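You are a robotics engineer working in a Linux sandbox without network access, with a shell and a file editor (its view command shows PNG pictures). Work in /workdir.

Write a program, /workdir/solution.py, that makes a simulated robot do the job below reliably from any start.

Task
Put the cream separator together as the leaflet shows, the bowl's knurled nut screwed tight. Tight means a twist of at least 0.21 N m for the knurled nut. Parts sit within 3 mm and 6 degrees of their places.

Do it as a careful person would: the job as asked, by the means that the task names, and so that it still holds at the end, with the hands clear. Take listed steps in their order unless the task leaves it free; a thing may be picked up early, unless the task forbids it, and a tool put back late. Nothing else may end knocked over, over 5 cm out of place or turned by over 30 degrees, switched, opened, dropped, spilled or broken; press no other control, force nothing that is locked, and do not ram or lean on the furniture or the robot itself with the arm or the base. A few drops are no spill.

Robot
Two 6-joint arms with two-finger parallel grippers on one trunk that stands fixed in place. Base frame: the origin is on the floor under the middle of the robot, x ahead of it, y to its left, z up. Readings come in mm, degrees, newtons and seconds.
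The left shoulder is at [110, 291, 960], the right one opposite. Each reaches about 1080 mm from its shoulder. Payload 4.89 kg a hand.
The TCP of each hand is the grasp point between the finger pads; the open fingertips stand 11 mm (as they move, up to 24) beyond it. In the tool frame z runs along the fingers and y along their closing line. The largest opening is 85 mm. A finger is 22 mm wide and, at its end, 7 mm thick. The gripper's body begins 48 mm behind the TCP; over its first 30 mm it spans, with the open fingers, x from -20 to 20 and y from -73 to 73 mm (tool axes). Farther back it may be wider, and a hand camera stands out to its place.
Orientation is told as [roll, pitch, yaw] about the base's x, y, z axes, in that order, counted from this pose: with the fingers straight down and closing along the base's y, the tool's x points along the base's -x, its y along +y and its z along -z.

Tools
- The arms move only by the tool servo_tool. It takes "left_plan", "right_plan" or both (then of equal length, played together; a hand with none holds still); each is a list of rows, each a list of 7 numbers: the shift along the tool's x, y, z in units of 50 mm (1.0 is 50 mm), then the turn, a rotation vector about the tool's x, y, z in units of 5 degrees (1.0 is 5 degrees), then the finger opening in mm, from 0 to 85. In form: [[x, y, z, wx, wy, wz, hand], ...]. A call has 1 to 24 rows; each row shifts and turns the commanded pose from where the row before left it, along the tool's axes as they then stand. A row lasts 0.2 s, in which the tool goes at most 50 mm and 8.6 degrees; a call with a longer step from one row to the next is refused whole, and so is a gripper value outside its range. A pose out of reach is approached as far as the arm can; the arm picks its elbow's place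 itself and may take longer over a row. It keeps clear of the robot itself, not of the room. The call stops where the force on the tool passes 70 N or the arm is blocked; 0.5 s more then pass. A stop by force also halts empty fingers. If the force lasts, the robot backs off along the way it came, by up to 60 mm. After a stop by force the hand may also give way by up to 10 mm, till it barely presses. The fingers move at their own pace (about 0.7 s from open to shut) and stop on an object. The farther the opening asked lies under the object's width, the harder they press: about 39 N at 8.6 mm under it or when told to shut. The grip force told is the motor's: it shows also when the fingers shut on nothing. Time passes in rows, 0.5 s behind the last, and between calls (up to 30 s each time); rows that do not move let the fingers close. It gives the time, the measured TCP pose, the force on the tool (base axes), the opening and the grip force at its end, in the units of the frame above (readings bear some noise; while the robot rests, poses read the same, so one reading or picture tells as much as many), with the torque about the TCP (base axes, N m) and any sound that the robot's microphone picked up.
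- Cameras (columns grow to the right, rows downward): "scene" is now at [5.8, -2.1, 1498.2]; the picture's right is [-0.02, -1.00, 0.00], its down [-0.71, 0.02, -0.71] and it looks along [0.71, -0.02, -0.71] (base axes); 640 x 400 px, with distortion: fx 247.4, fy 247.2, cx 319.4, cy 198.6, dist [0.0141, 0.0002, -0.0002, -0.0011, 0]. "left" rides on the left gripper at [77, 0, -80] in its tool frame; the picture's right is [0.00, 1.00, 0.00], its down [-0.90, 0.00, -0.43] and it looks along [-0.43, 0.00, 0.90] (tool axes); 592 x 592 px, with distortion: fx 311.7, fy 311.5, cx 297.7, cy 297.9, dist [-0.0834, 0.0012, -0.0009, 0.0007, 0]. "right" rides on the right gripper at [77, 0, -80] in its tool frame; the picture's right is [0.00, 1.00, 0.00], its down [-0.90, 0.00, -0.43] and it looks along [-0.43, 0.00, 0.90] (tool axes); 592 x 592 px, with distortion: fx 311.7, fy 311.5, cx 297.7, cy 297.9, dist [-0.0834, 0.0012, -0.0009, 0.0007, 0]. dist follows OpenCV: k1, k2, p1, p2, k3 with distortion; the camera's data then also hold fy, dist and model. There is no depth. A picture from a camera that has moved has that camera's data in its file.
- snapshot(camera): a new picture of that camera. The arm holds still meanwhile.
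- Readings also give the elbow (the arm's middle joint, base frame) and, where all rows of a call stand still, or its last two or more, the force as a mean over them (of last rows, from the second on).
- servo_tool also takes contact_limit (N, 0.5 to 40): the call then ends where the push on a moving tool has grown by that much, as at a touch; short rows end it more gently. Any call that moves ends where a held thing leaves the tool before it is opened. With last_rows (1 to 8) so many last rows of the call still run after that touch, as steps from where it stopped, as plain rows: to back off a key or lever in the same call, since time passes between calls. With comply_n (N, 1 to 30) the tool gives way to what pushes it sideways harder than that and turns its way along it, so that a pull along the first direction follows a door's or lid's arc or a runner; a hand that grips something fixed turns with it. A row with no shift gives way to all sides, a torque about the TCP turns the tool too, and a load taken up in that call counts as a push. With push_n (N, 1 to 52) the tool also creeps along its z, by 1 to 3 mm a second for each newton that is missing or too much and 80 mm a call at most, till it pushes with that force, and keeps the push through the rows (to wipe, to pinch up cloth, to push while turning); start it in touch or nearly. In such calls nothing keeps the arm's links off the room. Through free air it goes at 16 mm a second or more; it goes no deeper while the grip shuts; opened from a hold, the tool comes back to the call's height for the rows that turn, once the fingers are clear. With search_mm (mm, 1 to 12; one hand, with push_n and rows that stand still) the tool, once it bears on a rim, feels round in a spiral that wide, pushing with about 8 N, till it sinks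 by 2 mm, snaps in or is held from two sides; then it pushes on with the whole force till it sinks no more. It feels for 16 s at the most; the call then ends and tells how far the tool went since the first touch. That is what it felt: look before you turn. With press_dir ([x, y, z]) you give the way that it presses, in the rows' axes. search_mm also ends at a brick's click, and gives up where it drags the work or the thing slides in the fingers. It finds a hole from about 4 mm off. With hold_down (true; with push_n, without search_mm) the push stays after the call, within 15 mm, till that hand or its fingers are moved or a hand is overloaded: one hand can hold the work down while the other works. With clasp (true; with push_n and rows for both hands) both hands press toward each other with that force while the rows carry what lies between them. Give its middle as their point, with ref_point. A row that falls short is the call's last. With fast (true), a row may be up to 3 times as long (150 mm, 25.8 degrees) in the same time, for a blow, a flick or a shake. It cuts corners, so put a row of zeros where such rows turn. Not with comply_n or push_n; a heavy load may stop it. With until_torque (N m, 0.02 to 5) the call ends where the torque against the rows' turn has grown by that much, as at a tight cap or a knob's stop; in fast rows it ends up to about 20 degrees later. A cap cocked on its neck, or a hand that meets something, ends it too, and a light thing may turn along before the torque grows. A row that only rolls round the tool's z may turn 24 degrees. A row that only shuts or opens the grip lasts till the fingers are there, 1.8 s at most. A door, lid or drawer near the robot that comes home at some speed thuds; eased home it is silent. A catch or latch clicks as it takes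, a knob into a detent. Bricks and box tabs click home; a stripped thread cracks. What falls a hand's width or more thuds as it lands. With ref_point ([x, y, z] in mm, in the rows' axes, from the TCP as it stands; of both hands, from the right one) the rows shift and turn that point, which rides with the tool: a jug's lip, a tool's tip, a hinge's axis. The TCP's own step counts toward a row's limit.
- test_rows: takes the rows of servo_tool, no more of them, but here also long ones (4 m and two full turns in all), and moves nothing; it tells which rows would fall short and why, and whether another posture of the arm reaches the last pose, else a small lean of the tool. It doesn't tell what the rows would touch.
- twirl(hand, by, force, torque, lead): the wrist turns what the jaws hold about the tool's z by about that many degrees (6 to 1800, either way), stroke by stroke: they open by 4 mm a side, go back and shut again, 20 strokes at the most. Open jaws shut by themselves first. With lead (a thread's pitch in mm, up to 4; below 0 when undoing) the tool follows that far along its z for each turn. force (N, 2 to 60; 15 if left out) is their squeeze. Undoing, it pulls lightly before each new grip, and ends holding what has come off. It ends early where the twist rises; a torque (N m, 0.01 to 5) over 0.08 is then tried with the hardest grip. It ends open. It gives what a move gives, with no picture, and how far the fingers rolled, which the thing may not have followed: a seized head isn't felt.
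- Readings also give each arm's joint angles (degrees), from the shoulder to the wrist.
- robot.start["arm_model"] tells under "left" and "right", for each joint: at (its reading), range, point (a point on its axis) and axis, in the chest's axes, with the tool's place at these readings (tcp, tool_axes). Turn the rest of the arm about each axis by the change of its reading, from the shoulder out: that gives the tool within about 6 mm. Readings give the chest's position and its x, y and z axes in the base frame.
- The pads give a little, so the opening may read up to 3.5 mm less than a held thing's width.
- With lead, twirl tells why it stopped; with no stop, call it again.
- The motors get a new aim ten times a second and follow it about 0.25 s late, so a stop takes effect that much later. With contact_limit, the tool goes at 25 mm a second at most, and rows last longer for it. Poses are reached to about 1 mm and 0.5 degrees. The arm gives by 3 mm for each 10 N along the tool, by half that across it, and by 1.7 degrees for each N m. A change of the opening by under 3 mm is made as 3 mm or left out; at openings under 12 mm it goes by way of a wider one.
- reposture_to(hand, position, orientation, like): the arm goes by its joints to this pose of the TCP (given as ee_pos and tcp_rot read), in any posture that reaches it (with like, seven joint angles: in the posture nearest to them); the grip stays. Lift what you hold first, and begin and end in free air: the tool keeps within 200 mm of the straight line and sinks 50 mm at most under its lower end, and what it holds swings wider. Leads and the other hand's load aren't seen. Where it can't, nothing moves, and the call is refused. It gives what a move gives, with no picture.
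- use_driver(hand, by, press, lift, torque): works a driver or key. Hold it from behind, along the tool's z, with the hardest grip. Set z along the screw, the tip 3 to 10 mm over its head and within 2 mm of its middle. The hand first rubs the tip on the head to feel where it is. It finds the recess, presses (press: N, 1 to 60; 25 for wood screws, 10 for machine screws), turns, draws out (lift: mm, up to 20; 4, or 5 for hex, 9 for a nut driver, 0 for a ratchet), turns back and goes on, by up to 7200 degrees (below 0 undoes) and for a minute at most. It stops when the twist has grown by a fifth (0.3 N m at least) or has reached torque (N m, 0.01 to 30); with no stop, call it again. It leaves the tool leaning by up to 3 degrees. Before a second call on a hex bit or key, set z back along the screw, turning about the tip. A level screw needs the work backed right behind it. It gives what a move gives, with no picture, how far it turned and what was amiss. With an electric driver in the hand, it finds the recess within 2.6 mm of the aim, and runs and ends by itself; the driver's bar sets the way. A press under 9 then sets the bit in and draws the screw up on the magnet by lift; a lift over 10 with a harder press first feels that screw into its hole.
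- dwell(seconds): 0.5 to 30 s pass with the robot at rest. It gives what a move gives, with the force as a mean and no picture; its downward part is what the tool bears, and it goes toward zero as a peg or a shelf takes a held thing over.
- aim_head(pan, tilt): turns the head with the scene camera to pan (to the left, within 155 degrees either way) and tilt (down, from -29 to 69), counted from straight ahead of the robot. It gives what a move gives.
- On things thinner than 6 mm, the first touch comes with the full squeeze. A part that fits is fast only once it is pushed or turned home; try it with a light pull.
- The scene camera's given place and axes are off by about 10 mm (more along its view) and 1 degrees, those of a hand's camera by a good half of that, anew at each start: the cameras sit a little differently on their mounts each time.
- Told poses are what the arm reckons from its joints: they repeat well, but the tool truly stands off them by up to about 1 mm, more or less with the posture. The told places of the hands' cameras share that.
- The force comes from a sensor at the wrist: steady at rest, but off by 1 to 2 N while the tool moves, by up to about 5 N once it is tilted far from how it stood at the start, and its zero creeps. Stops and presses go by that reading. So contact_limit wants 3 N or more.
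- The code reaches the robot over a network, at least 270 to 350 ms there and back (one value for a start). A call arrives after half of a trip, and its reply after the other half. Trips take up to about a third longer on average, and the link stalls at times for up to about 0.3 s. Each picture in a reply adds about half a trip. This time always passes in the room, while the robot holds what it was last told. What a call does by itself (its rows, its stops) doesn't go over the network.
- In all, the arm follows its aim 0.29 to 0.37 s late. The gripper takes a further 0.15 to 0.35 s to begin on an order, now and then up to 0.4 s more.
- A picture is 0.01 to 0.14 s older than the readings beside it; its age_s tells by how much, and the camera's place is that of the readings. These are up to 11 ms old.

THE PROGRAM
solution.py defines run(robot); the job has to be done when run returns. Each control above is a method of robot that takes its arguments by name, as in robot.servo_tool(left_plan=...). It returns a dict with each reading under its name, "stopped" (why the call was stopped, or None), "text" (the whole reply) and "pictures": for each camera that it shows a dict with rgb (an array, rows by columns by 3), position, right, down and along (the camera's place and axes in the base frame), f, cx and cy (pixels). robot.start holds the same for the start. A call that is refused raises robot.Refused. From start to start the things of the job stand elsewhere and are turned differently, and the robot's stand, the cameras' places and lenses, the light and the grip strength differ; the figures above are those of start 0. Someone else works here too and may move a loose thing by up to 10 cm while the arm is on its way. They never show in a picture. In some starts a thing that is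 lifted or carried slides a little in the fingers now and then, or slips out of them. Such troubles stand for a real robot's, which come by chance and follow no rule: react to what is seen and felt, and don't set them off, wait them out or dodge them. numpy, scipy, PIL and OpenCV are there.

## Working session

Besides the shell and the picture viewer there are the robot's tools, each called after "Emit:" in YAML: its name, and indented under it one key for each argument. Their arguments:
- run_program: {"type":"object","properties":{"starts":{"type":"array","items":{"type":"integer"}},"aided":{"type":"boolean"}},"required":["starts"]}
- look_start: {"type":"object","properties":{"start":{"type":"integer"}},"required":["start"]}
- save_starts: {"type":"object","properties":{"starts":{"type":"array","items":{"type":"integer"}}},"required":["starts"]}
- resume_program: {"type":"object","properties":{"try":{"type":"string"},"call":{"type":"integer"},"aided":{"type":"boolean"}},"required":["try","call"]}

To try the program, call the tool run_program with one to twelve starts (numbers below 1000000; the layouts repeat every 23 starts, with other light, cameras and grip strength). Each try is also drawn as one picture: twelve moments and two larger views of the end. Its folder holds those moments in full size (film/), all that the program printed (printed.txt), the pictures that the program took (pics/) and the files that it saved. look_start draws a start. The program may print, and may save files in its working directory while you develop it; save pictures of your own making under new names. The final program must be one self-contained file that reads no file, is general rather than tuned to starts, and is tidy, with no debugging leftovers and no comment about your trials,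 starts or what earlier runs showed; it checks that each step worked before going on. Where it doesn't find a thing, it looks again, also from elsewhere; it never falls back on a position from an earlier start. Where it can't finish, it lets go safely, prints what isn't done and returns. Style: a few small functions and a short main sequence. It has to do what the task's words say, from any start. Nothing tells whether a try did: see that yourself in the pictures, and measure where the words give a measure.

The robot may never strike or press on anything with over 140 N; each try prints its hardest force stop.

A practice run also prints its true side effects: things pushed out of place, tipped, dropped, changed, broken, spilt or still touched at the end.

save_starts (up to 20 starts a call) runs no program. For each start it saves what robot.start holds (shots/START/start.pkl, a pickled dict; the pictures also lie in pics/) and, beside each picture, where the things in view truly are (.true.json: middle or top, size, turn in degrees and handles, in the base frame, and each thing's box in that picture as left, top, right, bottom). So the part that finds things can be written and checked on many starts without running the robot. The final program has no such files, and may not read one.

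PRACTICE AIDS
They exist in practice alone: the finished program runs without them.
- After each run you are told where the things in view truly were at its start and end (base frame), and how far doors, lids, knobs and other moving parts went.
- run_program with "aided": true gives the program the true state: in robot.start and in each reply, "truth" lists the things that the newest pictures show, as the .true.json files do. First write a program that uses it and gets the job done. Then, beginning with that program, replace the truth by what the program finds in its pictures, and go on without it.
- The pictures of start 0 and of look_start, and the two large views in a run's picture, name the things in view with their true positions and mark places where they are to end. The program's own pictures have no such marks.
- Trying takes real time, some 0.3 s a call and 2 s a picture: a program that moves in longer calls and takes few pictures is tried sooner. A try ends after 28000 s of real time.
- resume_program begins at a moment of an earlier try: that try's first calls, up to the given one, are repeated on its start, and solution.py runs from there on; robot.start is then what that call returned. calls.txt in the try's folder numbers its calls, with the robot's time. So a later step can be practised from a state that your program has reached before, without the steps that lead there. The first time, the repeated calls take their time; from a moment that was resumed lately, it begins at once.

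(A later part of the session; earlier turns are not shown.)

```bash
cd /workdir && wc -l src/*.py && cat build.sh res.sh && cat dev/exp.py dev/hook.py
```

```text
  197 src/10_motion.py
  123 src/20_shapes.py
  304 src/30_vision.py
  275 src/40_bench.py
  156 src/50_hands.py
  216 src/60_work.py
  110 src/90_main.py
 1381 total
#!/bin/bash
cd /workdir
if [ "$1" = dev ]; then cat src/*.py dev/hook.py dev/exp.py > solution.py; else cat src/*.py | grep -v '#DBG$' > solution.py; fi
python3 -m py_compile solution.py
#!/bin/bash
# res.sh RUNPREFIX CALL : build dev to resume from that state ; res.sh : fresh
cd /workdir
if [ -n "$1" ]; then p=$(ls -d /workdir/runs/$1*/state_$(printf %04d $2).pkl); sed -i "1s|.*|RESUME = '$p'|" dev/exp.py; else sed -i "1s|.*|RESUME = None|" dev/exp.py; fi
head -1 dev/exp.py; ./build.sh dev
RESUME = None
SURVEY_ONLY = False
_run, _survey, _persist = run, survey, persist
_count = [0, 0]
def survey(arms):
    robot = arms[0].robot
    if RESUME:
        robot.n = int(RESUME[-8:-4]); state = load_state(robot, RESUME); arms[:] = state[0]; bench = state[1]
        _count[1] = state[2] if len(state) > 2 else len(bench.stack) - 1 + 6 * (len(bench.stack) > 12)
        for arm in arms: arm.read(robot.start)
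        return bench
    bench = _survey(arms)
    log([a.mount for a in arms], bench.facing)
    log([(t.shape.name, t.pose.p[:2].round(1).tolist()) for t in bench.loose])
    save_state(robot, (arms, bench, 0), 'survey')
    if SURVEY_ONLY: raise Trouble(f'survey {len(bench.loose)} {bench.facing:.1f}')
    return bench
def persist(step, arms, bench, *details):
    _count[0] += 1
    if _count[0] <= _count[1]: return
    n = arms[0].robot.n
    _persist(step, arms, bench, *details)
    if arms[0].robot.n > n: save_state(arms[0].robot, (arms, bench, _count[0]), step.__name__ + ' ' + ' '.join(d.shape.name for d in details))
def run(robot):
    try: _run(Spy(robot))
    except Exception as e: log(traceback.format_exc()); print('CRASH', repr(e))


import pickle, io, json, os, sys, time, traceback
np.set_printoptions(precision=2, suppress=True, linewidth=200)
_LOG = open('log.txt', 'a')
def log(*a): print(*a, file=_LOG, flush=True)
class Spy:
    def __init__(s, robot, n=0): s.r = robot; s.start = robot.start; s.Refused = robot.Refused; s.n = n; s.last = dict(robot.start); s.meta = {}
    def __getattr__(s, name):
        def call(**kw):
            r = getattr(s.r, name)(**kw); s.n += 1
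            side = kw.get('hand') or kw.get('camera') or ('left' if 'left_plan' in kw else 'right')
            if name == 'snapshot':
                p = r['pictures'][side]
                if side != 'scene':
                    pickle.dump((side, {k: v for k, v in p.items() if k != 'rgb'}, cv2.imencode('.png', p['rgb'])[1], {k: v for k, v in s.last.items() if k != 'pictures'}), open(f'v{s.n:04d}.pkl', 'wb'))
                log(f'  #{s.n} snap {side}')
            elif side + '_ee_pos' in r:
                s.last.update(r); o = {k: v for k, v in kw.items() if 'plan' not in k}
                extra = [l[:230] for l in r['text'].split('\n') if not l.startswith(('left', 'right', 'time', 'chest', 'head')) and not (r['stopped'] and r['stopped'][:30] in l)]
                log(f"  #{s.n} {name[:5]} {side[0]} t{r['time']} {r[side+'_ee_pos']} {r[side+'_tcp_rot']} F{r[side+'_force']} M{r[side+'_moment']} w{r[side+'_grip_width']} g{r[side+'_gripper_force']}", o or '', (r['stopped'] or '')[:110], extra or '')
                if 'truth' in r: s.truth = r['truth']
            if 'truth' in r and name == 'snapshot': s.truth = r['truth']
            return r
        return call
class _P(pickle.Pickler):
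    def persistent_id(s, o):
        if isinstance(o, Spy): return ('robot',)
        if isinstance(o, Shape): return ('shape', o.name)
        if isinstance(o, type) and globals().get(o.__name__) is o and o.__module__ == Pose.__module__: return ('class', o.__name__)
def save_state(robot, state, tag):
    with open(f'state_{robot.n:04d}.pkl', 'wb') as f: _P(f).dump(state)
    log(f'=== {tag} state at call {robot.n}')
def load_state(robot, path):
    class U(pickle.Unpickler):
        def persistent_load(s, i):
            if i[0] == 'robot': return robot
            if i[0] == 'class': return globals()[i[1]]
            return next(v for v in globals().values() if isinstance(v, Shape) and v.name == i[1])
    return U(open(path, 'rb')).load()
```

```bash
cd /workdir && cat src/00*.py src/10_motion.py src/20_shapes.py 2>/dev/null
```

```text
"""Assembles the cream separator in the order of its leaflet."""
from contextlib import suppress
from copy import copy
from dataclasses import dataclass
from itertools import product

import cv2
import numpy as np
from scipy.optimize import least_squares
from scipy.spatial.transform import Rotation

TABLE = 740.0
UP = np.array([0.0, 0.0, 1.0])
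FINGERS_DOWN = np.diag([-1.0, 1.0, -1.0])
CAMERA_IN_TOOL = np.array([77.0, 0.0, -80.0])


class Trouble(Exception):
    """A step did not go as planned."""


# ---------------------------------------------------------------- geometry

def turn(vector):
    """Rotation matrix of a rotation vector in degrees."""
    return cv2.Rodrigues(np.radians(np.asarray(vector, float)))[0]


def turn_vector(matrix):
    return Rotation.from_matrix(matrix).as_rotvec(degrees=True)


def wrap(degrees):
    return (degrees + 180.0) % 360.0 - 180.0


def heading(vector):
    return np.degrees(np.arctan2(vector[1], vector[0]))


def towards(degrees):
    return np.array([np.cos(np.radians(degrees)), np.sin(np.radians(degrees)), 0.0])


def unit(vectors):
    return vectors / np.maximum(np.linalg.norm(vectors, axis=-1, keepdims=True), 1e-9)


def swing(a, b):
    """The least rotation that takes direction a to direction b."""
    axis = np.cross(a, b)
    return turn(unit(axis) * np.degrees(np.arctan2(np.linalg.norm(axis), a @ b)))


@dataclass
class Pose:
    p: np.ndarray
    R: np.ndarray

    def __matmul__(self, other):
        return Pose(self.p + self.R @ other.p, self.R @ other.R)

    def inverse(self):
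        return Pose(-self.R.T @ self.p, self.R.T)

    def apply(self, points):
        return np.asarray(points) @ self.R.T + self.p

    def shifted(self, shift):
        return Pose(self.p + shift, self.R)

    def at_height(self, z):
        return self.shifted((z - self.p[2]) * UP)


def upright(x, y, z, yaw=0.0):
    return Pose(np.array([x, y, z], float), turn(yaw * UP))


def tool_axes(yaw, lean=0.0, roll=0.0):
    """Fingers down, their tips swung by lean away from the camera and by roll along the closing line."""
    return turn(yaw * UP) @ turn([roll, 0, 0]) @ turn([0, -lean, 0]) @ FINGERS_DOWN


# ---------------------------------------------------------------- arms

class Arm:
    def __init__(self, robot, side):
        self.robot, self.side = robot, side
        self.sign = 1 if side == "left" else -1
        self.base = np.array([60.0, 420.0 * self.sign, 960.0])
        self.mount, self.green, self.hold = np.zeros(6), None, None
        self.left_limit = 470.0
        self.read(robot.start)
        self.opening = min(self.width, 85.0)

    def read(self, reply):
        angles = Rotation.from_euler("xyz", reply[self.side + "_tcp_rot"], degrees=True)
        self.pose = Pose(np.array(reply[self.side + "_ee_pos"], float), angles.as_matrix() @ FINGERS_DOWN)
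        self.force = np.array(reply[self.side + "_force"], float)
        self.moment = np.array(reply[self.side + "_moment"], float)
        self.width = reply[self.side + "_grip_width"]
        self.reply = reply
        return reply

    def bearing(self, point):
        return heading(np.asarray(point)[:2] - self.base[:2])

    def posture(self, pose):
        """The wrist's middle, the way that the arm points, the wrist's link and the forearm's end, from the base."""
        wrist = pose.p - 242 * pose.R[:, 2] - self.base
        ahead = towards(heading(wrist) + self.sign * np.degrees(np.arcsin(134 / max(np.hypot(*wrist[:2]), 135))))
        fingers = pose.R[:, 2]
        link = unit(fingers @ ahead * UP - fingers[2] * ahead)
        end = wrist - 100 * link
        return wrist, ahead, link, end @ ahead * ahead + end[2] * UP

    def spare(self, pose):
        """Roughly how many mm the arm has to spare at this pose; below 0 it cannot take it."""
        wrist, _, link, end = self.posture(pose)
        roll = np.degrees(np.arccos(np.clip(-link @ pose.R[:, 0], -1, 1)))
        return min(815 - np.linalg.norm(end), 3 * (168 - roll), np.hypot(*wrist[:2]) - 250,
                   self.left_limit - 8 - self.base[1] - end[1])

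    def links(self, pose):
        """Points along the middle of the forearm and the wrist."""
        wrist, ahead, link, end = self.posture(pose)
        along = np.linalg.norm(end) / 2 + 18
        elbow = along * unit(end) + np.sqrt(max(425 ** 2 - along ** 2, 0)) * unit(end @ ahead * UP - end[2] * ahead)
        joints = elbow, end, wrist - 100 * link, wrist
        return self.base + np.vstack([np.linspace(a, b, 8) for a, b in zip(joints, joints[1:])])

    def off_wall(self, pose, margin=0.0):
        """The pose, shifted to the right as far as is needed to keep the forearm off the wall."""
        while (excess := self.base[1] + self.posture(pose)[3][1] + margin - self.left_limit) > 0.5:
            pose = pose.shifted([0, -excess, 0])
        return pose

    def reachable(self, pose):
        """The pose, drawn off the wall and in toward the shoulder as far as is needed."""
        for _ in range(40):
            pose = self.off_wall(pose, 13)
            if self.spare(pose) > 4:
                break
            pose = pose.shifted(-5 * towards(self.bearing(pose.p)))
        return pose

    def yaw_and_lean(self, pose):
        """Splits an orientation into a yaw within the wrist's range and the rest."""
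        level = swing(pose.R[:, 2], -UP) @ pose.R
        bearing = self.bearing(pose.p - 242 * pose.R[:, 2])
        yaw = bearing + wrap(heading(-level[:, 0]) - bearing)
        return yaw, turn_vector(turn(-yaw * UP) @ pose.R @ FINGERS_DOWN)

    def line(self, start, end, step):
        """Poses along a straight line, eased at both ends."""
        (yaw0, lean0), (yaw1, lean1) = self.yaw_and_lean(start), self.yaw_and_lean(end)
        angle = np.hypot(yaw1 - yaw0, np.linalg.norm(lean1 - lean0))
        count = int(np.ceil(max(np.linalg.norm(end.p - start.p) / step, angle / 7.5, 1)))
        shares = np.cumsum([0.5] + [1.0] * (count - 1) + [0.5]) / count if count > 1 else [1.0]
        return [Pose(start.p + s * (end.p - start.p),
                     turn((yaw0 + s * (yaw1 - yaw0)) * UP) @ turn(lean0 + s * (lean1 - lean0)) @ FINGERS_DOWN)
                for s in shares]

    def send(self, rows, **options):
        plan = [[float(v) for v in row] + [float(self.opening)] for row in rows]
        return self.read(self.robot.servo_tool(**{self.side + "_plan": plan}, **options))

    def move(self, *poses, step=45.0, **options):
        """Goes through the poses; returns why it was stopped, or None."""
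        path = [self.pose]
        for pose in poses:
            for waypoint in map(self.off_wall, self.line(path[-1], pose, step)):
                path += self.line(path[-1], waypoint, 48) if np.linalg.norm(waypoint.p - path[-1].p) > 48 else [waypoint]
        path.append(path[-1])
        steps = [a.inverse() @ b for a, b in zip(path, path[1:])]
        rows = [[*(s.p / 50), *(turn_vector(s.R) / 5)] for s in steps]
        for first in range(0, len(rows), 24):
            if self.send(rows[first:first + 24], **options)["stopped"]:
                return self.reply["stopped"]
        return None

    def settle(self, pose):
        """Goes to a pose nearby and takes out what is left of the error."""
        for share in (1.0, 0.7, 0.7):
            miss = pose.p - self.pose.p
            if np.linalg.norm(miss[:2]) < 0.55 and abs(miss[2]) < 1:
                break
            if self.move(pose.shifted((share - 1) * miss), step=10.0, contact_limit=8):
                raise Trouble("the hand has met something")

    def grip(self, opening):
        self.opening = float(np.clip(opening, 0, 85))
        self.send([[0] * 6] * 3)

    def look(self):
        return View(self.robot.snapshot(camera=self.side)["pictures"][self.side], self)


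# ---------------------------------------------------------------- the parts

GREEN, GREY, WOOD, GOLD, BLUE, RED, BLACK = range(7)
TINTS = np.array([[0, 0], [0.24, 0.12], [0.52, -0.35], [0.55, -0.9], [-0.25, 0.65], [1.1, 0.05]], np.float32)


def circle(radius, z, count):
    angles = np.arange(count) * 2 * np.pi / count
    return np.c_[radius * np.cos(angles), radius * np.sin(angles), np.full(count, z)]


class Shape:
    """A turned part: its section as (radius, height) corners, and which of them show as edges."""

    def __init__(self, name, section, edges, colour, patches, rest=TABLE):
        self.name, self.colour, self.rest = name, colour, rest
        self.section = np.array(section, float)
        self.radius, self.height = self.section.max(0)
        self.solid = np.zeros((int(self.height * 4) + 2, int(self.radius * 4) + 2), np.uint8)
        cv2.fillPoly(self.solid, [np.round(self.section * 4).astype(np.int32)], 1)
        widths = np.array([np.flatnonzero(row).max(initial=0) / 4 for row in self.solid])
        self.envelope = np.maximum.accumulate(widths[::-1])[::-1]
        self.points = np.vstack([circle(r, z, int(np.clip(2 * r, 24, 90))) for r, z in self.section[edges]])
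        self.tangents = unit(np.cross(UP, self.points))
        self.patches = np.vstack([circle(r, z, 12) for r, z in patches])

    def distance(self, points):
        """Roughly how far points (in the part's frame) are from the part and from the room under it."""
        row = np.round(points[:, 2] * 4).astype(int).clip(0, len(self.envelope) - 3)
        return np.maximum(np.hypot(points[:, 0], points[:, 1]) - self.envelope[row], points[:, 2] - self.height)

    def outline(self, eye):
        """Points on the edges that this eye may see, and their tangents."""
        return self.points, self.tangents

    def contains(self, points):
        column = np.round(np.hypot(points[..., 0], points[..., 1]) * 4).astype(int)
        row = np.round(points[..., 2] * 4).astype(int)
        rows, columns = self.solid.shape
        inside = (row >= 0) & (row < rows) & (column < columns)
        return inside & (self.solid[row.clip(0, rows - 1), column.clip(0, columns - 1)] > 0)

    def hides(self, points, eye):
        """Which of these points the part itself hides from the eye (all in its own frame)."""
        depths = np.arange(1.5, 2 * self.radius + self.height, 1.0)
        return self.contains(points[:, None] + unit(eye - points)[:, None] * depths[:, None]).any(1)


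class Peg(Shape):
    """The tap peg: its tip at the origin, its shaft along z and the long side of its head along x."""
    HEAD, CORE, ROUND, SHAFT = 110 * UP, np.array([15.7, 4.1, 6.9]), 3.0, 5.75

    def __init__(self):
        super().__init__("tap peg", [(0, 0), (6, 0), (6, 100), (20, 100), (20, 120), (0, 120)], [1], RED, [(0, 0)])
        self.patches = np.array([[5.8 * x, 5.8 * y, z] for x, y, _ in circle(1, 0, 8) for z in range(10, 95, 12)])

    def distance(self, points):
        head = np.abs(points - self.HEAD) - self.CORE
        shaft = np.stack([np.hypot(points[..., 0], points[..., 1]) - self.SHAFT, np.abs(points[..., 2] - 55) - 55], -1)
        return np.minimum(*(np.linalg.norm(np.maximum(d, 0), axis=-1) for d in (head, shaft + self.ROUND))) - self.ROUND

    def contains(self, points):
        return self.distance(points) < -0.4

    def outline(self, eye):
        side = unit(np.cross(UP, eye))
        marks = [(sign * self.SHAFT * side + z * UP, UP) for sign in (-1, 1) for z in range(8, 98, 5)]
        down = unit(np.cross(side, eye - 4 * UP))
        down *= -np.sign(down[2])
        end = self.ROUND * (UP + down) + (self.SHAFT - self.ROUND) * unit(down * [1, 1, 0])
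        marks += [(end + k * side, side) for k in np.linspace(-1, 1, 5)]
        for axis, half, count in zip(np.eye(3), self.CORE, (12, 4, 6)):
            across = unit(np.cross(axis, eye - self.HEAD))
            for normal, share in product((across, -across), np.linspace(-0.85, 0.85, count)):
                marks.append((self.HEAD + np.sign(normal.round(6)) * self.CORE + self.ROUND * normal + share * half * axis, axis))
        return tuple(np.array(column) for column in zip(*marks))


HOUSING = Shape("housing", [(0, 0), (88, 0), (88, 15), (66.8, 77), (56, 77), (56, 81), (52, 85.8), (11, 85.8),
                            (11, 93), (5, 93), (5, 110), (0, 115)], [3, 5, 6, 8], RED, [(62, 77)])
BASE = Shape("bowl base", [(0, 0), (34, 0), (34, 10), (28, 10), (28.1, 11.4), (11.6, 29.2), (8.8, 29.2), (8.8, 80),
                           (5, 83), (0, 83)], [2, 4, 5, 8], GREY, [(20, 21), (31, 10)])
SEAL = Shape("rubber seal", [(29.8, 2), (32, 0), (33.9, 2), (32, 4)], [0, 2], BLACK, [(32, 3.5)], TABLE + 24)
DISC = Shape("cone disc", [(26, 0), (28, 0), (28, 1.7), (12.6, 17.5), (9.6, 17.5), (9.6, 14.5)], [2, 3, 4],
             GREY, [(21, 9)], TABLE + 22)
TOP_DISC = Shape("necked top disc", [(26, 0), (28, 0), (28, 1.7), (12.5, 17.5), (12.5, 33), (9.7, 33), (9.7, 15)],
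                 [2, 3, 4, 5], GOLD, [(21, 9)], TABLE + 22)
HOOD = Shape("bowl hood", [(30, 0), (34, 0), (34, 22.3), (17, 39.6), (17, 57), (9.4, 57), (9.4, 38), (30, 20)],
             [2, 3, 4, 5], GREY, [(25, 31), (13, 57)])
NUT = Shape("knurled nut", [(9, 0), (15.8, 0), (15.8, 11.3), (8.8, 12.4)], [1, 2, 3], GOLD, [(12.5, 12)])
SKIM = Shape("skim milk spout", [(58.5, 0), (62, 0), (62, 62.7), (58.7, 62.7), (58.5, 36), (23.5, 74), (23.5, 71),
                                 (58.5, 30)], [1, 2, 3, 5], GREY, [(35, 62), (60, 62)])
CREAM = Shape("cream spout", [(58.5, 0), (62, 0), (62, 50), (58.5, 50), (58.5, 12), (22, 33), (20, 32.5), (58.5, 6)],
              [2, 3, 6], GOLD, [(35, 25), (60, 50)])
CHAMBER = Shape("float chamber", [(0, 0), (56, 0), (56, 6), (62, 6), (62, 10.1), (30, 11.8), (29.2, 47.2), (26.8, 47.2),
                                  (26.8, 11), (0, 11)], [4, 5, 6, 7], GREY, [(45, 11.5), (28, 47.3)])
FLOAT = Shape("float", [(0, 0), (23, 0), (23, 11.7), (20.2, 15.6), (6.3, 16), (6.3, 30), (5.1, 32), (0, 32)],
              [2, 3, 6], BLUE, [(15, 16)])
TANK = Shape("milk tank", [(0, 0), (25, 0), (25, 12), (42, 14), (79.5, 42), (87.5, 101), (91, 101), (91, 102.8),
                           (84.7, 102.8), (77, 43), (42.9, 15.8), (0, 15)], [7, 8, 9, 10], GREY,
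             [(57, 31), (87.5, 103)])
PEG = Peg()
COUNTS = {TANK: 1, SKIM: 1, CREAM: 1, CHAMBER: 1, FLOAT: 1, HOOD: 1, BASE: 1, TOP_DISC: 1, SEAL: 1, DISC: 6, NUT: 1, PEG: 1}
PIPES = {SKIM: np.linspace([72, 0, 44.5], [136, 0, 38.5], 9), CREAM: np.linspace([72, 0, 19], [136, 0, 13.5], 9)}
PIPE_RADII = np.linspace(10.3, 8.6, 9)


@dataclass(eq=False)
class Seat:
    """A step of the leaflet: the height of the part's foot when home and when it first enters, and its guide."""
    shape: Shape
    height: float
    entry: float
    guide: Shape = HOUSING
    yaws: tuple = tuple(range(0, 360, 10))


BOWL = [Seat(BASE, 833, 855), Seat(SEAL, 843, 916), *(Seat(DISC, 847.7 + 2.9 * i, 916) for i in range(6)),
        Seat(TOP_DISC, 865, 916), Seat(HOOD, 847.3, 916), Seat(NUT, 912.8, 916)]
TOWER = [Seat(SKIM, 817.2, 917, yaws=(90,)), Seat(CREAM, 873.1, 917, SKIM, (-90,)), Seat(CHAMBER, 916, 924, CREAM),
         Seat(FLOAT, 927, 964, CHAMBER), Seat(TANK, 951, 964, CHAMBER), Seat(PEG, 967, 990, TANK, (-90, 90))]
```

```bash
cd /workdir && cat src/30_vision.py
```

```text
# ---------------------------------------------------------------- seeing

def fingertip(opening):
    """How far the fingertips stand beyond the TCP at this opening."""
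    return np.sqrt(57.15 ** 2 - (opening / 2 - 5.5) ** 2) - 32.85


def mount_pose(mount):
    return Pose(mount[:3], turn(mount[3:]))


def alignment(field, normals):
    """1 where an edge of the picture has this normal, -1 where it runs across."""
    nx, ny = normals[..., 0], normals[..., 1]
    return field[..., 0] * (nx * nx - ny * ny) + field[..., 1] * 2 * nx * ny


class View:
    """A picture of a hand's camera, with colours told relative to the table's green."""

    def __init__(self, picture, arm):
        self.arm, self.tool, self.opening = arm, arm.pose, arm.width
        self.told = Pose(arm.pose.apply(CAMERA_IN_TOOL),
                         np.array([picture[k] for k in ("right", "down", "along")], float).T)
        self.focal = np.array([picture["f"], picture["fy"]])
        self.centre = np.array([picture["cx"], picture["cy"]])
        self.dist = np.array(picture["dist"], float)
        self.size = np.array(picture["rgb"].shape[1::-1])
        smooth = cv2.GaussianBlur(picture["rgb"].astype(np.float32), (0, 0), 0.8) + 4
        tint = np.log(smooth[..., [0, 2]] / smooth[..., 1:2])
        if arm.green is None:
            table = (tint < -0.04).all(2) & (smooth[..., 1] > 40)
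            arm.green = np.median(tint[table], 0), np.median(smooth[table, 1])
        tint -= arm.green[0]
        labels = ((tint[:, :, None] - TINTS) ** 2).sum(3).argmin(2)
        light = smooth.max(2)
        around = cv2.morphologyEx(light, cv2.MORPH_CLOSE, np.ones((21, 21)))
        self.masks = [labels == colour for colour in range(len(TINTS))]
        self.masks.append(light < np.minimum(0.62 * around, 0.75 * arm.green[1]))
        self.image = smooth * np.float32(95 / arm.green[1])
        gx, gy = (cv2.Sobel(20 * np.sqrt(self.image), -1, *order, scale=1 / 8) for order in ((1, 0), (0, 1)))
        field = np.dstack([(gx * gx - gy * gy).sum(2), 2 * (gx * gy).sum(2)])
        self.field = cv2.GaussianBlur(field / (np.linalg.norm(field, axis=2, keepdims=True) + 25), (0, 0), 0.8)
        self.crisp = unit(self.field)

    @property
    def eye(self):
        return self.told @ mount_pose(self.arm.mount)

    def project(self, points, eye=None):
        local = (eye or self.eye).inverse().apply(points)
        flat = (local[..., :2] / np.maximum(local[..., 2:], 1.0)).clip(-1.6, 1.6)
        x, y = flat[..., 0], flat[..., 1]
        k1, k2, p1, p2, k3 = self.dist
        r2 = x * x + y * y
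        gain = 1 + r2 * (k1 + r2 * (k2 + r2 * k3))
        return self.centre + self.focal * np.stack([x * gain + 2 * p1 * x * y + p2 * (r2 + 2 * x * x),
                                                    y * gain + 2 * p2 * x * y + p1 * (r2 + 2 * y * y)], -1)

    def on_plane(self, pixels, z):
        matrix = np.array([[self.focal[0], 0, self.centre[0]], [0, self.focal[1], self.centre[1]], [0, 0, 1]])
        flat = cv2.undistortPoints(np.array(pixels, float).reshape(-1, 1, 2), matrix, self.dist)[:, 0]
        rays = np.c_[flat, np.ones(len(flat))] @ self.eye.R.T
        return self.eye.p + rays * (z - self.eye.p[2]) / np.minimum(rays[:, 2:], -1e-3)

    def at(self, image, pixels):
        spots = np.round(pixels).astype(int).clip(0, self.size - 1)
        return image[spots[..., 1], spots[..., 0]]

    def shows(self, points):
        """Which points lie in the picture and not behind the gripper."""
        pixels = self.project(points)
        seen = ((pixels > 4) & (pixels < self.size - 5)).all(-1)
        eye, local = (self.tool.inverse().apply(p) for p in (self.eye.p, points))
        half, tip = self.opening / 2, fingertip(self.opening) + 1
        for low, high in (((-13, half - 1, -30), (13, half + 14, tip)), ((-13, -half - 14, -30), (13, 1 - half, tip)),
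                          ((-20, -75, -150), (20, 75, -24))):
            with np.errstate(divide="ignore", invalid="ignore"):
                a, b = (low - eye) / (local - eye), (high - eye) / (local - eye)
            enter, leave = np.minimum(a, b).max(-1), np.maximum(a, b).min(-1)
            seen &= ~((enter < leave) & (enter < 1) & (leave > 0))
        return seen

    def covered(self, things):
        """The mask of what these parts cover."""
        mask = np.zeros(self.size[::-1], np.uint8)
        for shape, pose in things:
            rings = np.vstack([circle(r + 3, z, 24) for r, z in shape.section])
            cv2.fillConvexPoly(mask, cv2.convexHull(self.project(pose.apply(rings)).astype(np.int32)), 1)
        return mask > 0

    def normals(self, points, tangents):
        pixels = self.project(points)
        along = unit(self.project(points + 0.2 * tangents) - pixels)
        return pixels, np.stack([along[..., 1], -along[..., 0]], -1)

    def edges(self, pixels, normals, window):
        """Offset along each normal to the best edge within the window, and that edge's strength."""
        offsets = np.arange(-np.ceil(window) - 1, np.ceil(window) + 1.1, 0.5)
        across = normals[:, ::-1] * [-1, 1]
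        lines = [((pixels + k * across)[:, None] + offsets[:, None] * normals[:, None]).astype(np.float32)
                 for k in (-1.5, 0, 1.5)]
        profile = sum(cv2.remap(self.image, line, None, cv2.INTER_CUBIC) for line in lines) / 3
        slope = np.linalg.norm(profile[:, 2:] - profile[:, :-2], axis=2)
        before, here, after, offsets = slope[:, :-2], slope[:, 1:-1], slope[:, 2:], offsets[2:-2]
        peaks = here * (here >= before) * (here >= after)
        best = np.arange(len(pixels)), (np.sqrt(peaks) * np.exp(-(offsets / window) ** 2)).argmax(1)
        bend = np.minimum(before[best] - 2 * here[best] + after[best], -1e-6)
        return offsets[best[1]] + (0.25 * (before[best] - after[best]) / bend).clip(-0.5, 0.5), peaks[best]


def visible(view, shape, pose, points, screens=()):
    """Which of a part's own points show; screens are other (shape, pose) pairs in the way."""
    world = pose.apply(points)
    seen = view.shows(world)
    for other, place in ((shape, pose), *screens):
        local, eye = (place.inverse().apply(p) for p in (world, view.eye.p))
        if other is not shape or place is not pose:
            ahead = np.linalg.norm(local, axis=1, keepdims=True) - other.radius - other.height / 2
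            local = local + unit(eye - local) * np.maximum(ahead, 0)
        seen &= ~other.hides(local, eye)
    return seen


@dataclass
class Trace:
    """Edges in a view that go with points of a part."""
    view: View
    points: np.ndarray
    pixels: np.ndarray
    normals: np.ndarray
    weights: np.ndarray

    def errors(self, pose, eye=None):
        return ((self.view.project(pose.apply(self.points), eye) - self.pixels) * self.normals).sum(1)


def trace(view, shape, pose, window, screens=()):
    points, tangents = shape.outline(pose.inverse().apply(view.eye.p))
    seen = visible(view, shape, pose, points, screens)
    if seen.sum() < 15:
        return None
    pixels, normals = view.normals(pose.apply(points[seen]), tangents[seen] @ pose.R.T)
    offsets, strength = view.edges(pixels, normals, window)
    return Trace(view, points[seen], pixels + offsets[:, None] * normals, normals, ((strength - 2) / 7).clip(0, 1))


@dataclass
class Sighting:
    pose: Pose
    match: float
    colour: float
    share: float

    @property
    def worth(self):
        return self.match * min(self.colour / 0.7, 1) * min(self.share / 0.6, 1)


def fit(view, shape, start, shift=(5, 5, 0), tilt=(0, 0, 0), screens=(), windows=(4, 2.5, 1.5, 1.5), frame=None):
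    """Fits a part's edges to the picture; it may be off by so much along and about the axes of the frame."""
    def posed(change):
        return frame @ Pose(change[:3], turn(change[3:])) @ local

    frame = frame or upright(*start.p)
    local, change = frame.inverse() @ start, np.zeros(6)
    prior = np.diag(1 / np.square(np.r_[shift, tilt] + 0.01))
    for window in windows:
        found = trace(view, shape, posed(change), window, screens)
        if found is None:
            return Sighting(start, 0, 0, 0)
        for _ in range(2):
            errors = found.errors(posed(change))
            slopes = np.stack([(found.errors(posed(change + d)) - errors) * 100 for d in np.eye(6) / 100], 1)
            weights = found.weights / (1 + (3 * errors / window) ** 2)
            change -= np.linalg.solve(slopes.T * weights @ slopes + prior, slopes.T * weights @ errors + prior @ change)
    pose = posed(change)
    aligned = alignment(view.at(view.crisp, found.pixels), found.normals) > 0.75
    hits = (np.abs(found.errors(pose)) < 0.9) * aligned * np.minimum(2 * found.weights, 1)
    patches = shape.patches[visible(view, shape, pose, shape.patches, screens)]
    colours = view.at(view.masks[shape.colour], view.project(pose.apply(patches)))
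    eye = pose.inverse().apply(view.eye.p)
    bare = ~shape.hides(shape.outline(eye)[0], eye)
    return Sighting(pose, hits.mean(), colours.sum() / max(len(colours), 4), len(hits) / max(bare.sum(), 1))


def hunt(view, shape, start, shift, tilt, screens=(), frame=None):
    """Like fit, for a part that may be far off: tries many poses by chance and narrows down on the likeliest."""
    frame = frame or upright(*start.p)
    seen = fit(view, shape, start, np.minimum(shift, 2), np.minimum(tilt, 3), screens, frame=frame)
    points, tangents = shape.outline(start.inverse().apply(view.eye.p))
    shown = np.flatnonzero(visible(view, shape, start, points, screens))
    if seen.match > 0.72 or len(shown) < 15:
        return seen
    local, shown = frame.inverse() @ start, shown[::len(shown) // 80 + 1]
    points, tangents = local.apply(points[shown]), tangents[shown] @ local.R.T
    chance, others = np.random.default_rng(0), []
    for reach in (0.3, 0.6, 1.0):
        changes = np.zeros((1, 6))
        for scale, blur in ((reach, 5), (0.3 * reach, 3), (0.1, 1.5), (0.03, 0.5)):
            changes = chance.choice(changes, 1500) + scale * np.r_[shift, tilt] * chance.standard_normal((1500, 6))
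            turns = Rotation.from_rotvec(changes[:, 3:], degrees=True).as_matrix().transpose(0, 2, 1)
            pixels, normals = view.normals(frame.apply(points @ turns + changes[:, None, :3]), tangents @ turns @ frame.R.T)
            scores = alignment(view.at(cv2.GaussianBlur(view.field, (0, 0), blur), pixels), normals).mean(1)
            changes = changes[np.argsort(-scores)[:60]]
        others += [fit(view, shape, frame @ Pose(change[:3], turn(change[3:])) @ local,
                       np.minimum(shift, 2), np.minimum(tilt, 3), screens, frame=frame) for change in changes[:2]]
    other = max(others, key=lambda sighting: sighting.worth)
    return other if other.worth > seen.worth + 0.03 else seen


def edge_scores(view, shape, axes, places):
    """How well the picture's edges run along the part's, for many places at once."""
    points, tangents = shape.points[::2] @ axes.T, shape.tangents[::2] @ axes.T
    pixels, normals = view.normals(places[:, None] + points, tangents)
    return alignment(view.at(view.field, pixels), normals).mean(1)


def lying_peg(head, bearing, on_edge):
    """The peg on the table with its head here and its tip toward the bearing."""
    rise = 19.3 if on_edge else 7.2
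    axes = turn(bearing * UP) @ turn([0, np.degrees((rise - 6.1) / 106) - 90, 0]) @ turn((0 if on_edge else 90) * UP)
    return Pose(np.r_[head[:2], TABLE + rise] - axes @ PEG.HEAD, axes)


def fit_lying_peg(view, pose, screens=(), windows=(4, 2.5, 1.5, 1.5)):
    return fit(view, PEG, pose, (5, 5, 0), (0, 0, 4), screens, windows, upright(*pose.apply(PEG.HEAD)))


def search_peg(view, centre, span, allowed):
    """Sightings of the lying peg: a red bar with a wide end and nothing red beside it."""
    red = view.masks[RED]
    heads = view.on_plane(np.r_[np.argwhere(red[::2, ::2])[:, ::-1] * 2, [view.centre]], TABLE + 12)
    heads = heads[np.unique(np.round(heads / 3), axis=0, return_index=True)[1]]
    heads = heads[(np.linalg.norm(heads[:, :2] - centre[:2], axis=1) < 1.4 * span + 110) & allowed(heads)]
    if not len(heads):
        return []
    inside = [(x, 0, -6) for x in range(14, 108, 10)] + [(0, y, 0) for y in (-6, 0, 6)]
    outside = [(x, y, -8) for x in range(30, 110, 15) for y in (-13, 13)] + [(122, 0, -8), (-20, 0, -5)]
    bearings = np.arange(0, 360, 3)

    def share(marks, bearing):
        return view.at(red, view.project(heads[:, None] + np.array(marks) @ turn(bearing * UP).T)).mean(1)

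    scores = np.array([share(inside, bearing) - share(outside, bearing) for bearing in bearings])
    row, column = np.unravel_index(scores.argmax(), scores.shape)
    if scores.max() < 0.45:
        return []
    ends = (heads[column], bearings[row]), (heads[column] + 100 * towards(bearings[row]), bearings[row] + 180)
    seen = [fit_lying_peg(view, lying_peg(head + slide * towards(bearing), bearing, on_edge), (), (6, 4, 2.5, 1.5))
            for (head, bearing), slide, on_edge in product(ends, (-7, 0, 7), (False, True))]
    return sorted(seen, key=lambda sighting: -sighting.worth)[:2]


def search(view, shape, centre, span, foot=None, most=4, allowed=None):
    """Sightings of a part at rest within span mm of a place, the best first."""
    if shape is PEG:
        return search_peg(view, centre, span, allowed)
    foot = shape.rest if foot is None else foot
    step = max(2 * (view.eye.p[2] - foot - shape.height / 2) / view.focal[0], 1.0)
    offsets = np.arange(-span, span + step, step)
    places = np.stack(np.meshgrid(centre[0] + offsets, centre[1] + offsets, [foot]), -1).reshape(-1, 3)
    near = np.pad(cv2.dilate(view.masks[shape.colour].astype(np.uint8), np.ones((3, 3)))[1:-1, 1:-1], 1)
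    for patches, share in ((shape.patches[:12:6], 0.4), (shape.patches[::2], 0.5)):
        places = places[view.at(near, view.project(places[:, None] + patches)).mean(1) > share]
    places = places[view.shows(places + shape.height * UP)]
    if allowed:
        places = places[allowed(places)]
    if not len(places):
        return []
    scores = np.concatenate([edge_scores(view, shape, np.eye(3), chunk)
                             for chunk in np.array_split(places, len(places) // 2000 + 1)])
    sightings = []
    while len(sightings) < most and scores.max() > 0.1:
        best = places[scores.argmax()]
        sightings.append(fit(view, shape, upright(*best), (5, 5, 1)))
        scores[np.linalg.norm(places - best, axis=1) < 0.7 * shape.radius] = 0
    return sorted(sightings, key=lambda sighting: -sighting.worth)


def calibrate(arm, sightings):
    """Finds how the camera sits on its mount from (view, shape, pose, key); one key is one standing part."""
    keys = list({key: pose.p.copy() for _, _, pose, key in sightings}.items())
    index = {key: i for i, (key, _) in enumerate(keys)}
    values = np.r_[arm.mount, np.ravel([place[:2] for _, place in keys])]

    def standing(values, shape, key):
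        return upright(*values[6 + 2 * index[key]:8 + 2 * index[key]], shape.rest)

    def residuals(values):
        errors = [t.errors(standing(values, shape, key), t.view.told @ mount_pose(values[:6])) * t.weights
                  for t, shape, key in traces if t]
        return np.concatenate(errors + [values[:6] / [6, 6, 8, 0.6, 0.6, 0.6]])

    traces = [(trace(view, shape, pose, 2), shape, key) for view, shape, pose, key in sightings]
    for loss in ("soft_l1", "cauchy"):
        solution = least_squares(residuals, values, loss=loss, f_scale=0.5, x_scale="jac", max_nfev=25)
        values = solution.x
        arm.mount = values[:6]
        traces = [(trace(view, shape, standing(values, shape, key), 1.5), shape, key)
                  for view, shape, _, key in sightings]
    return values[6:8]
```

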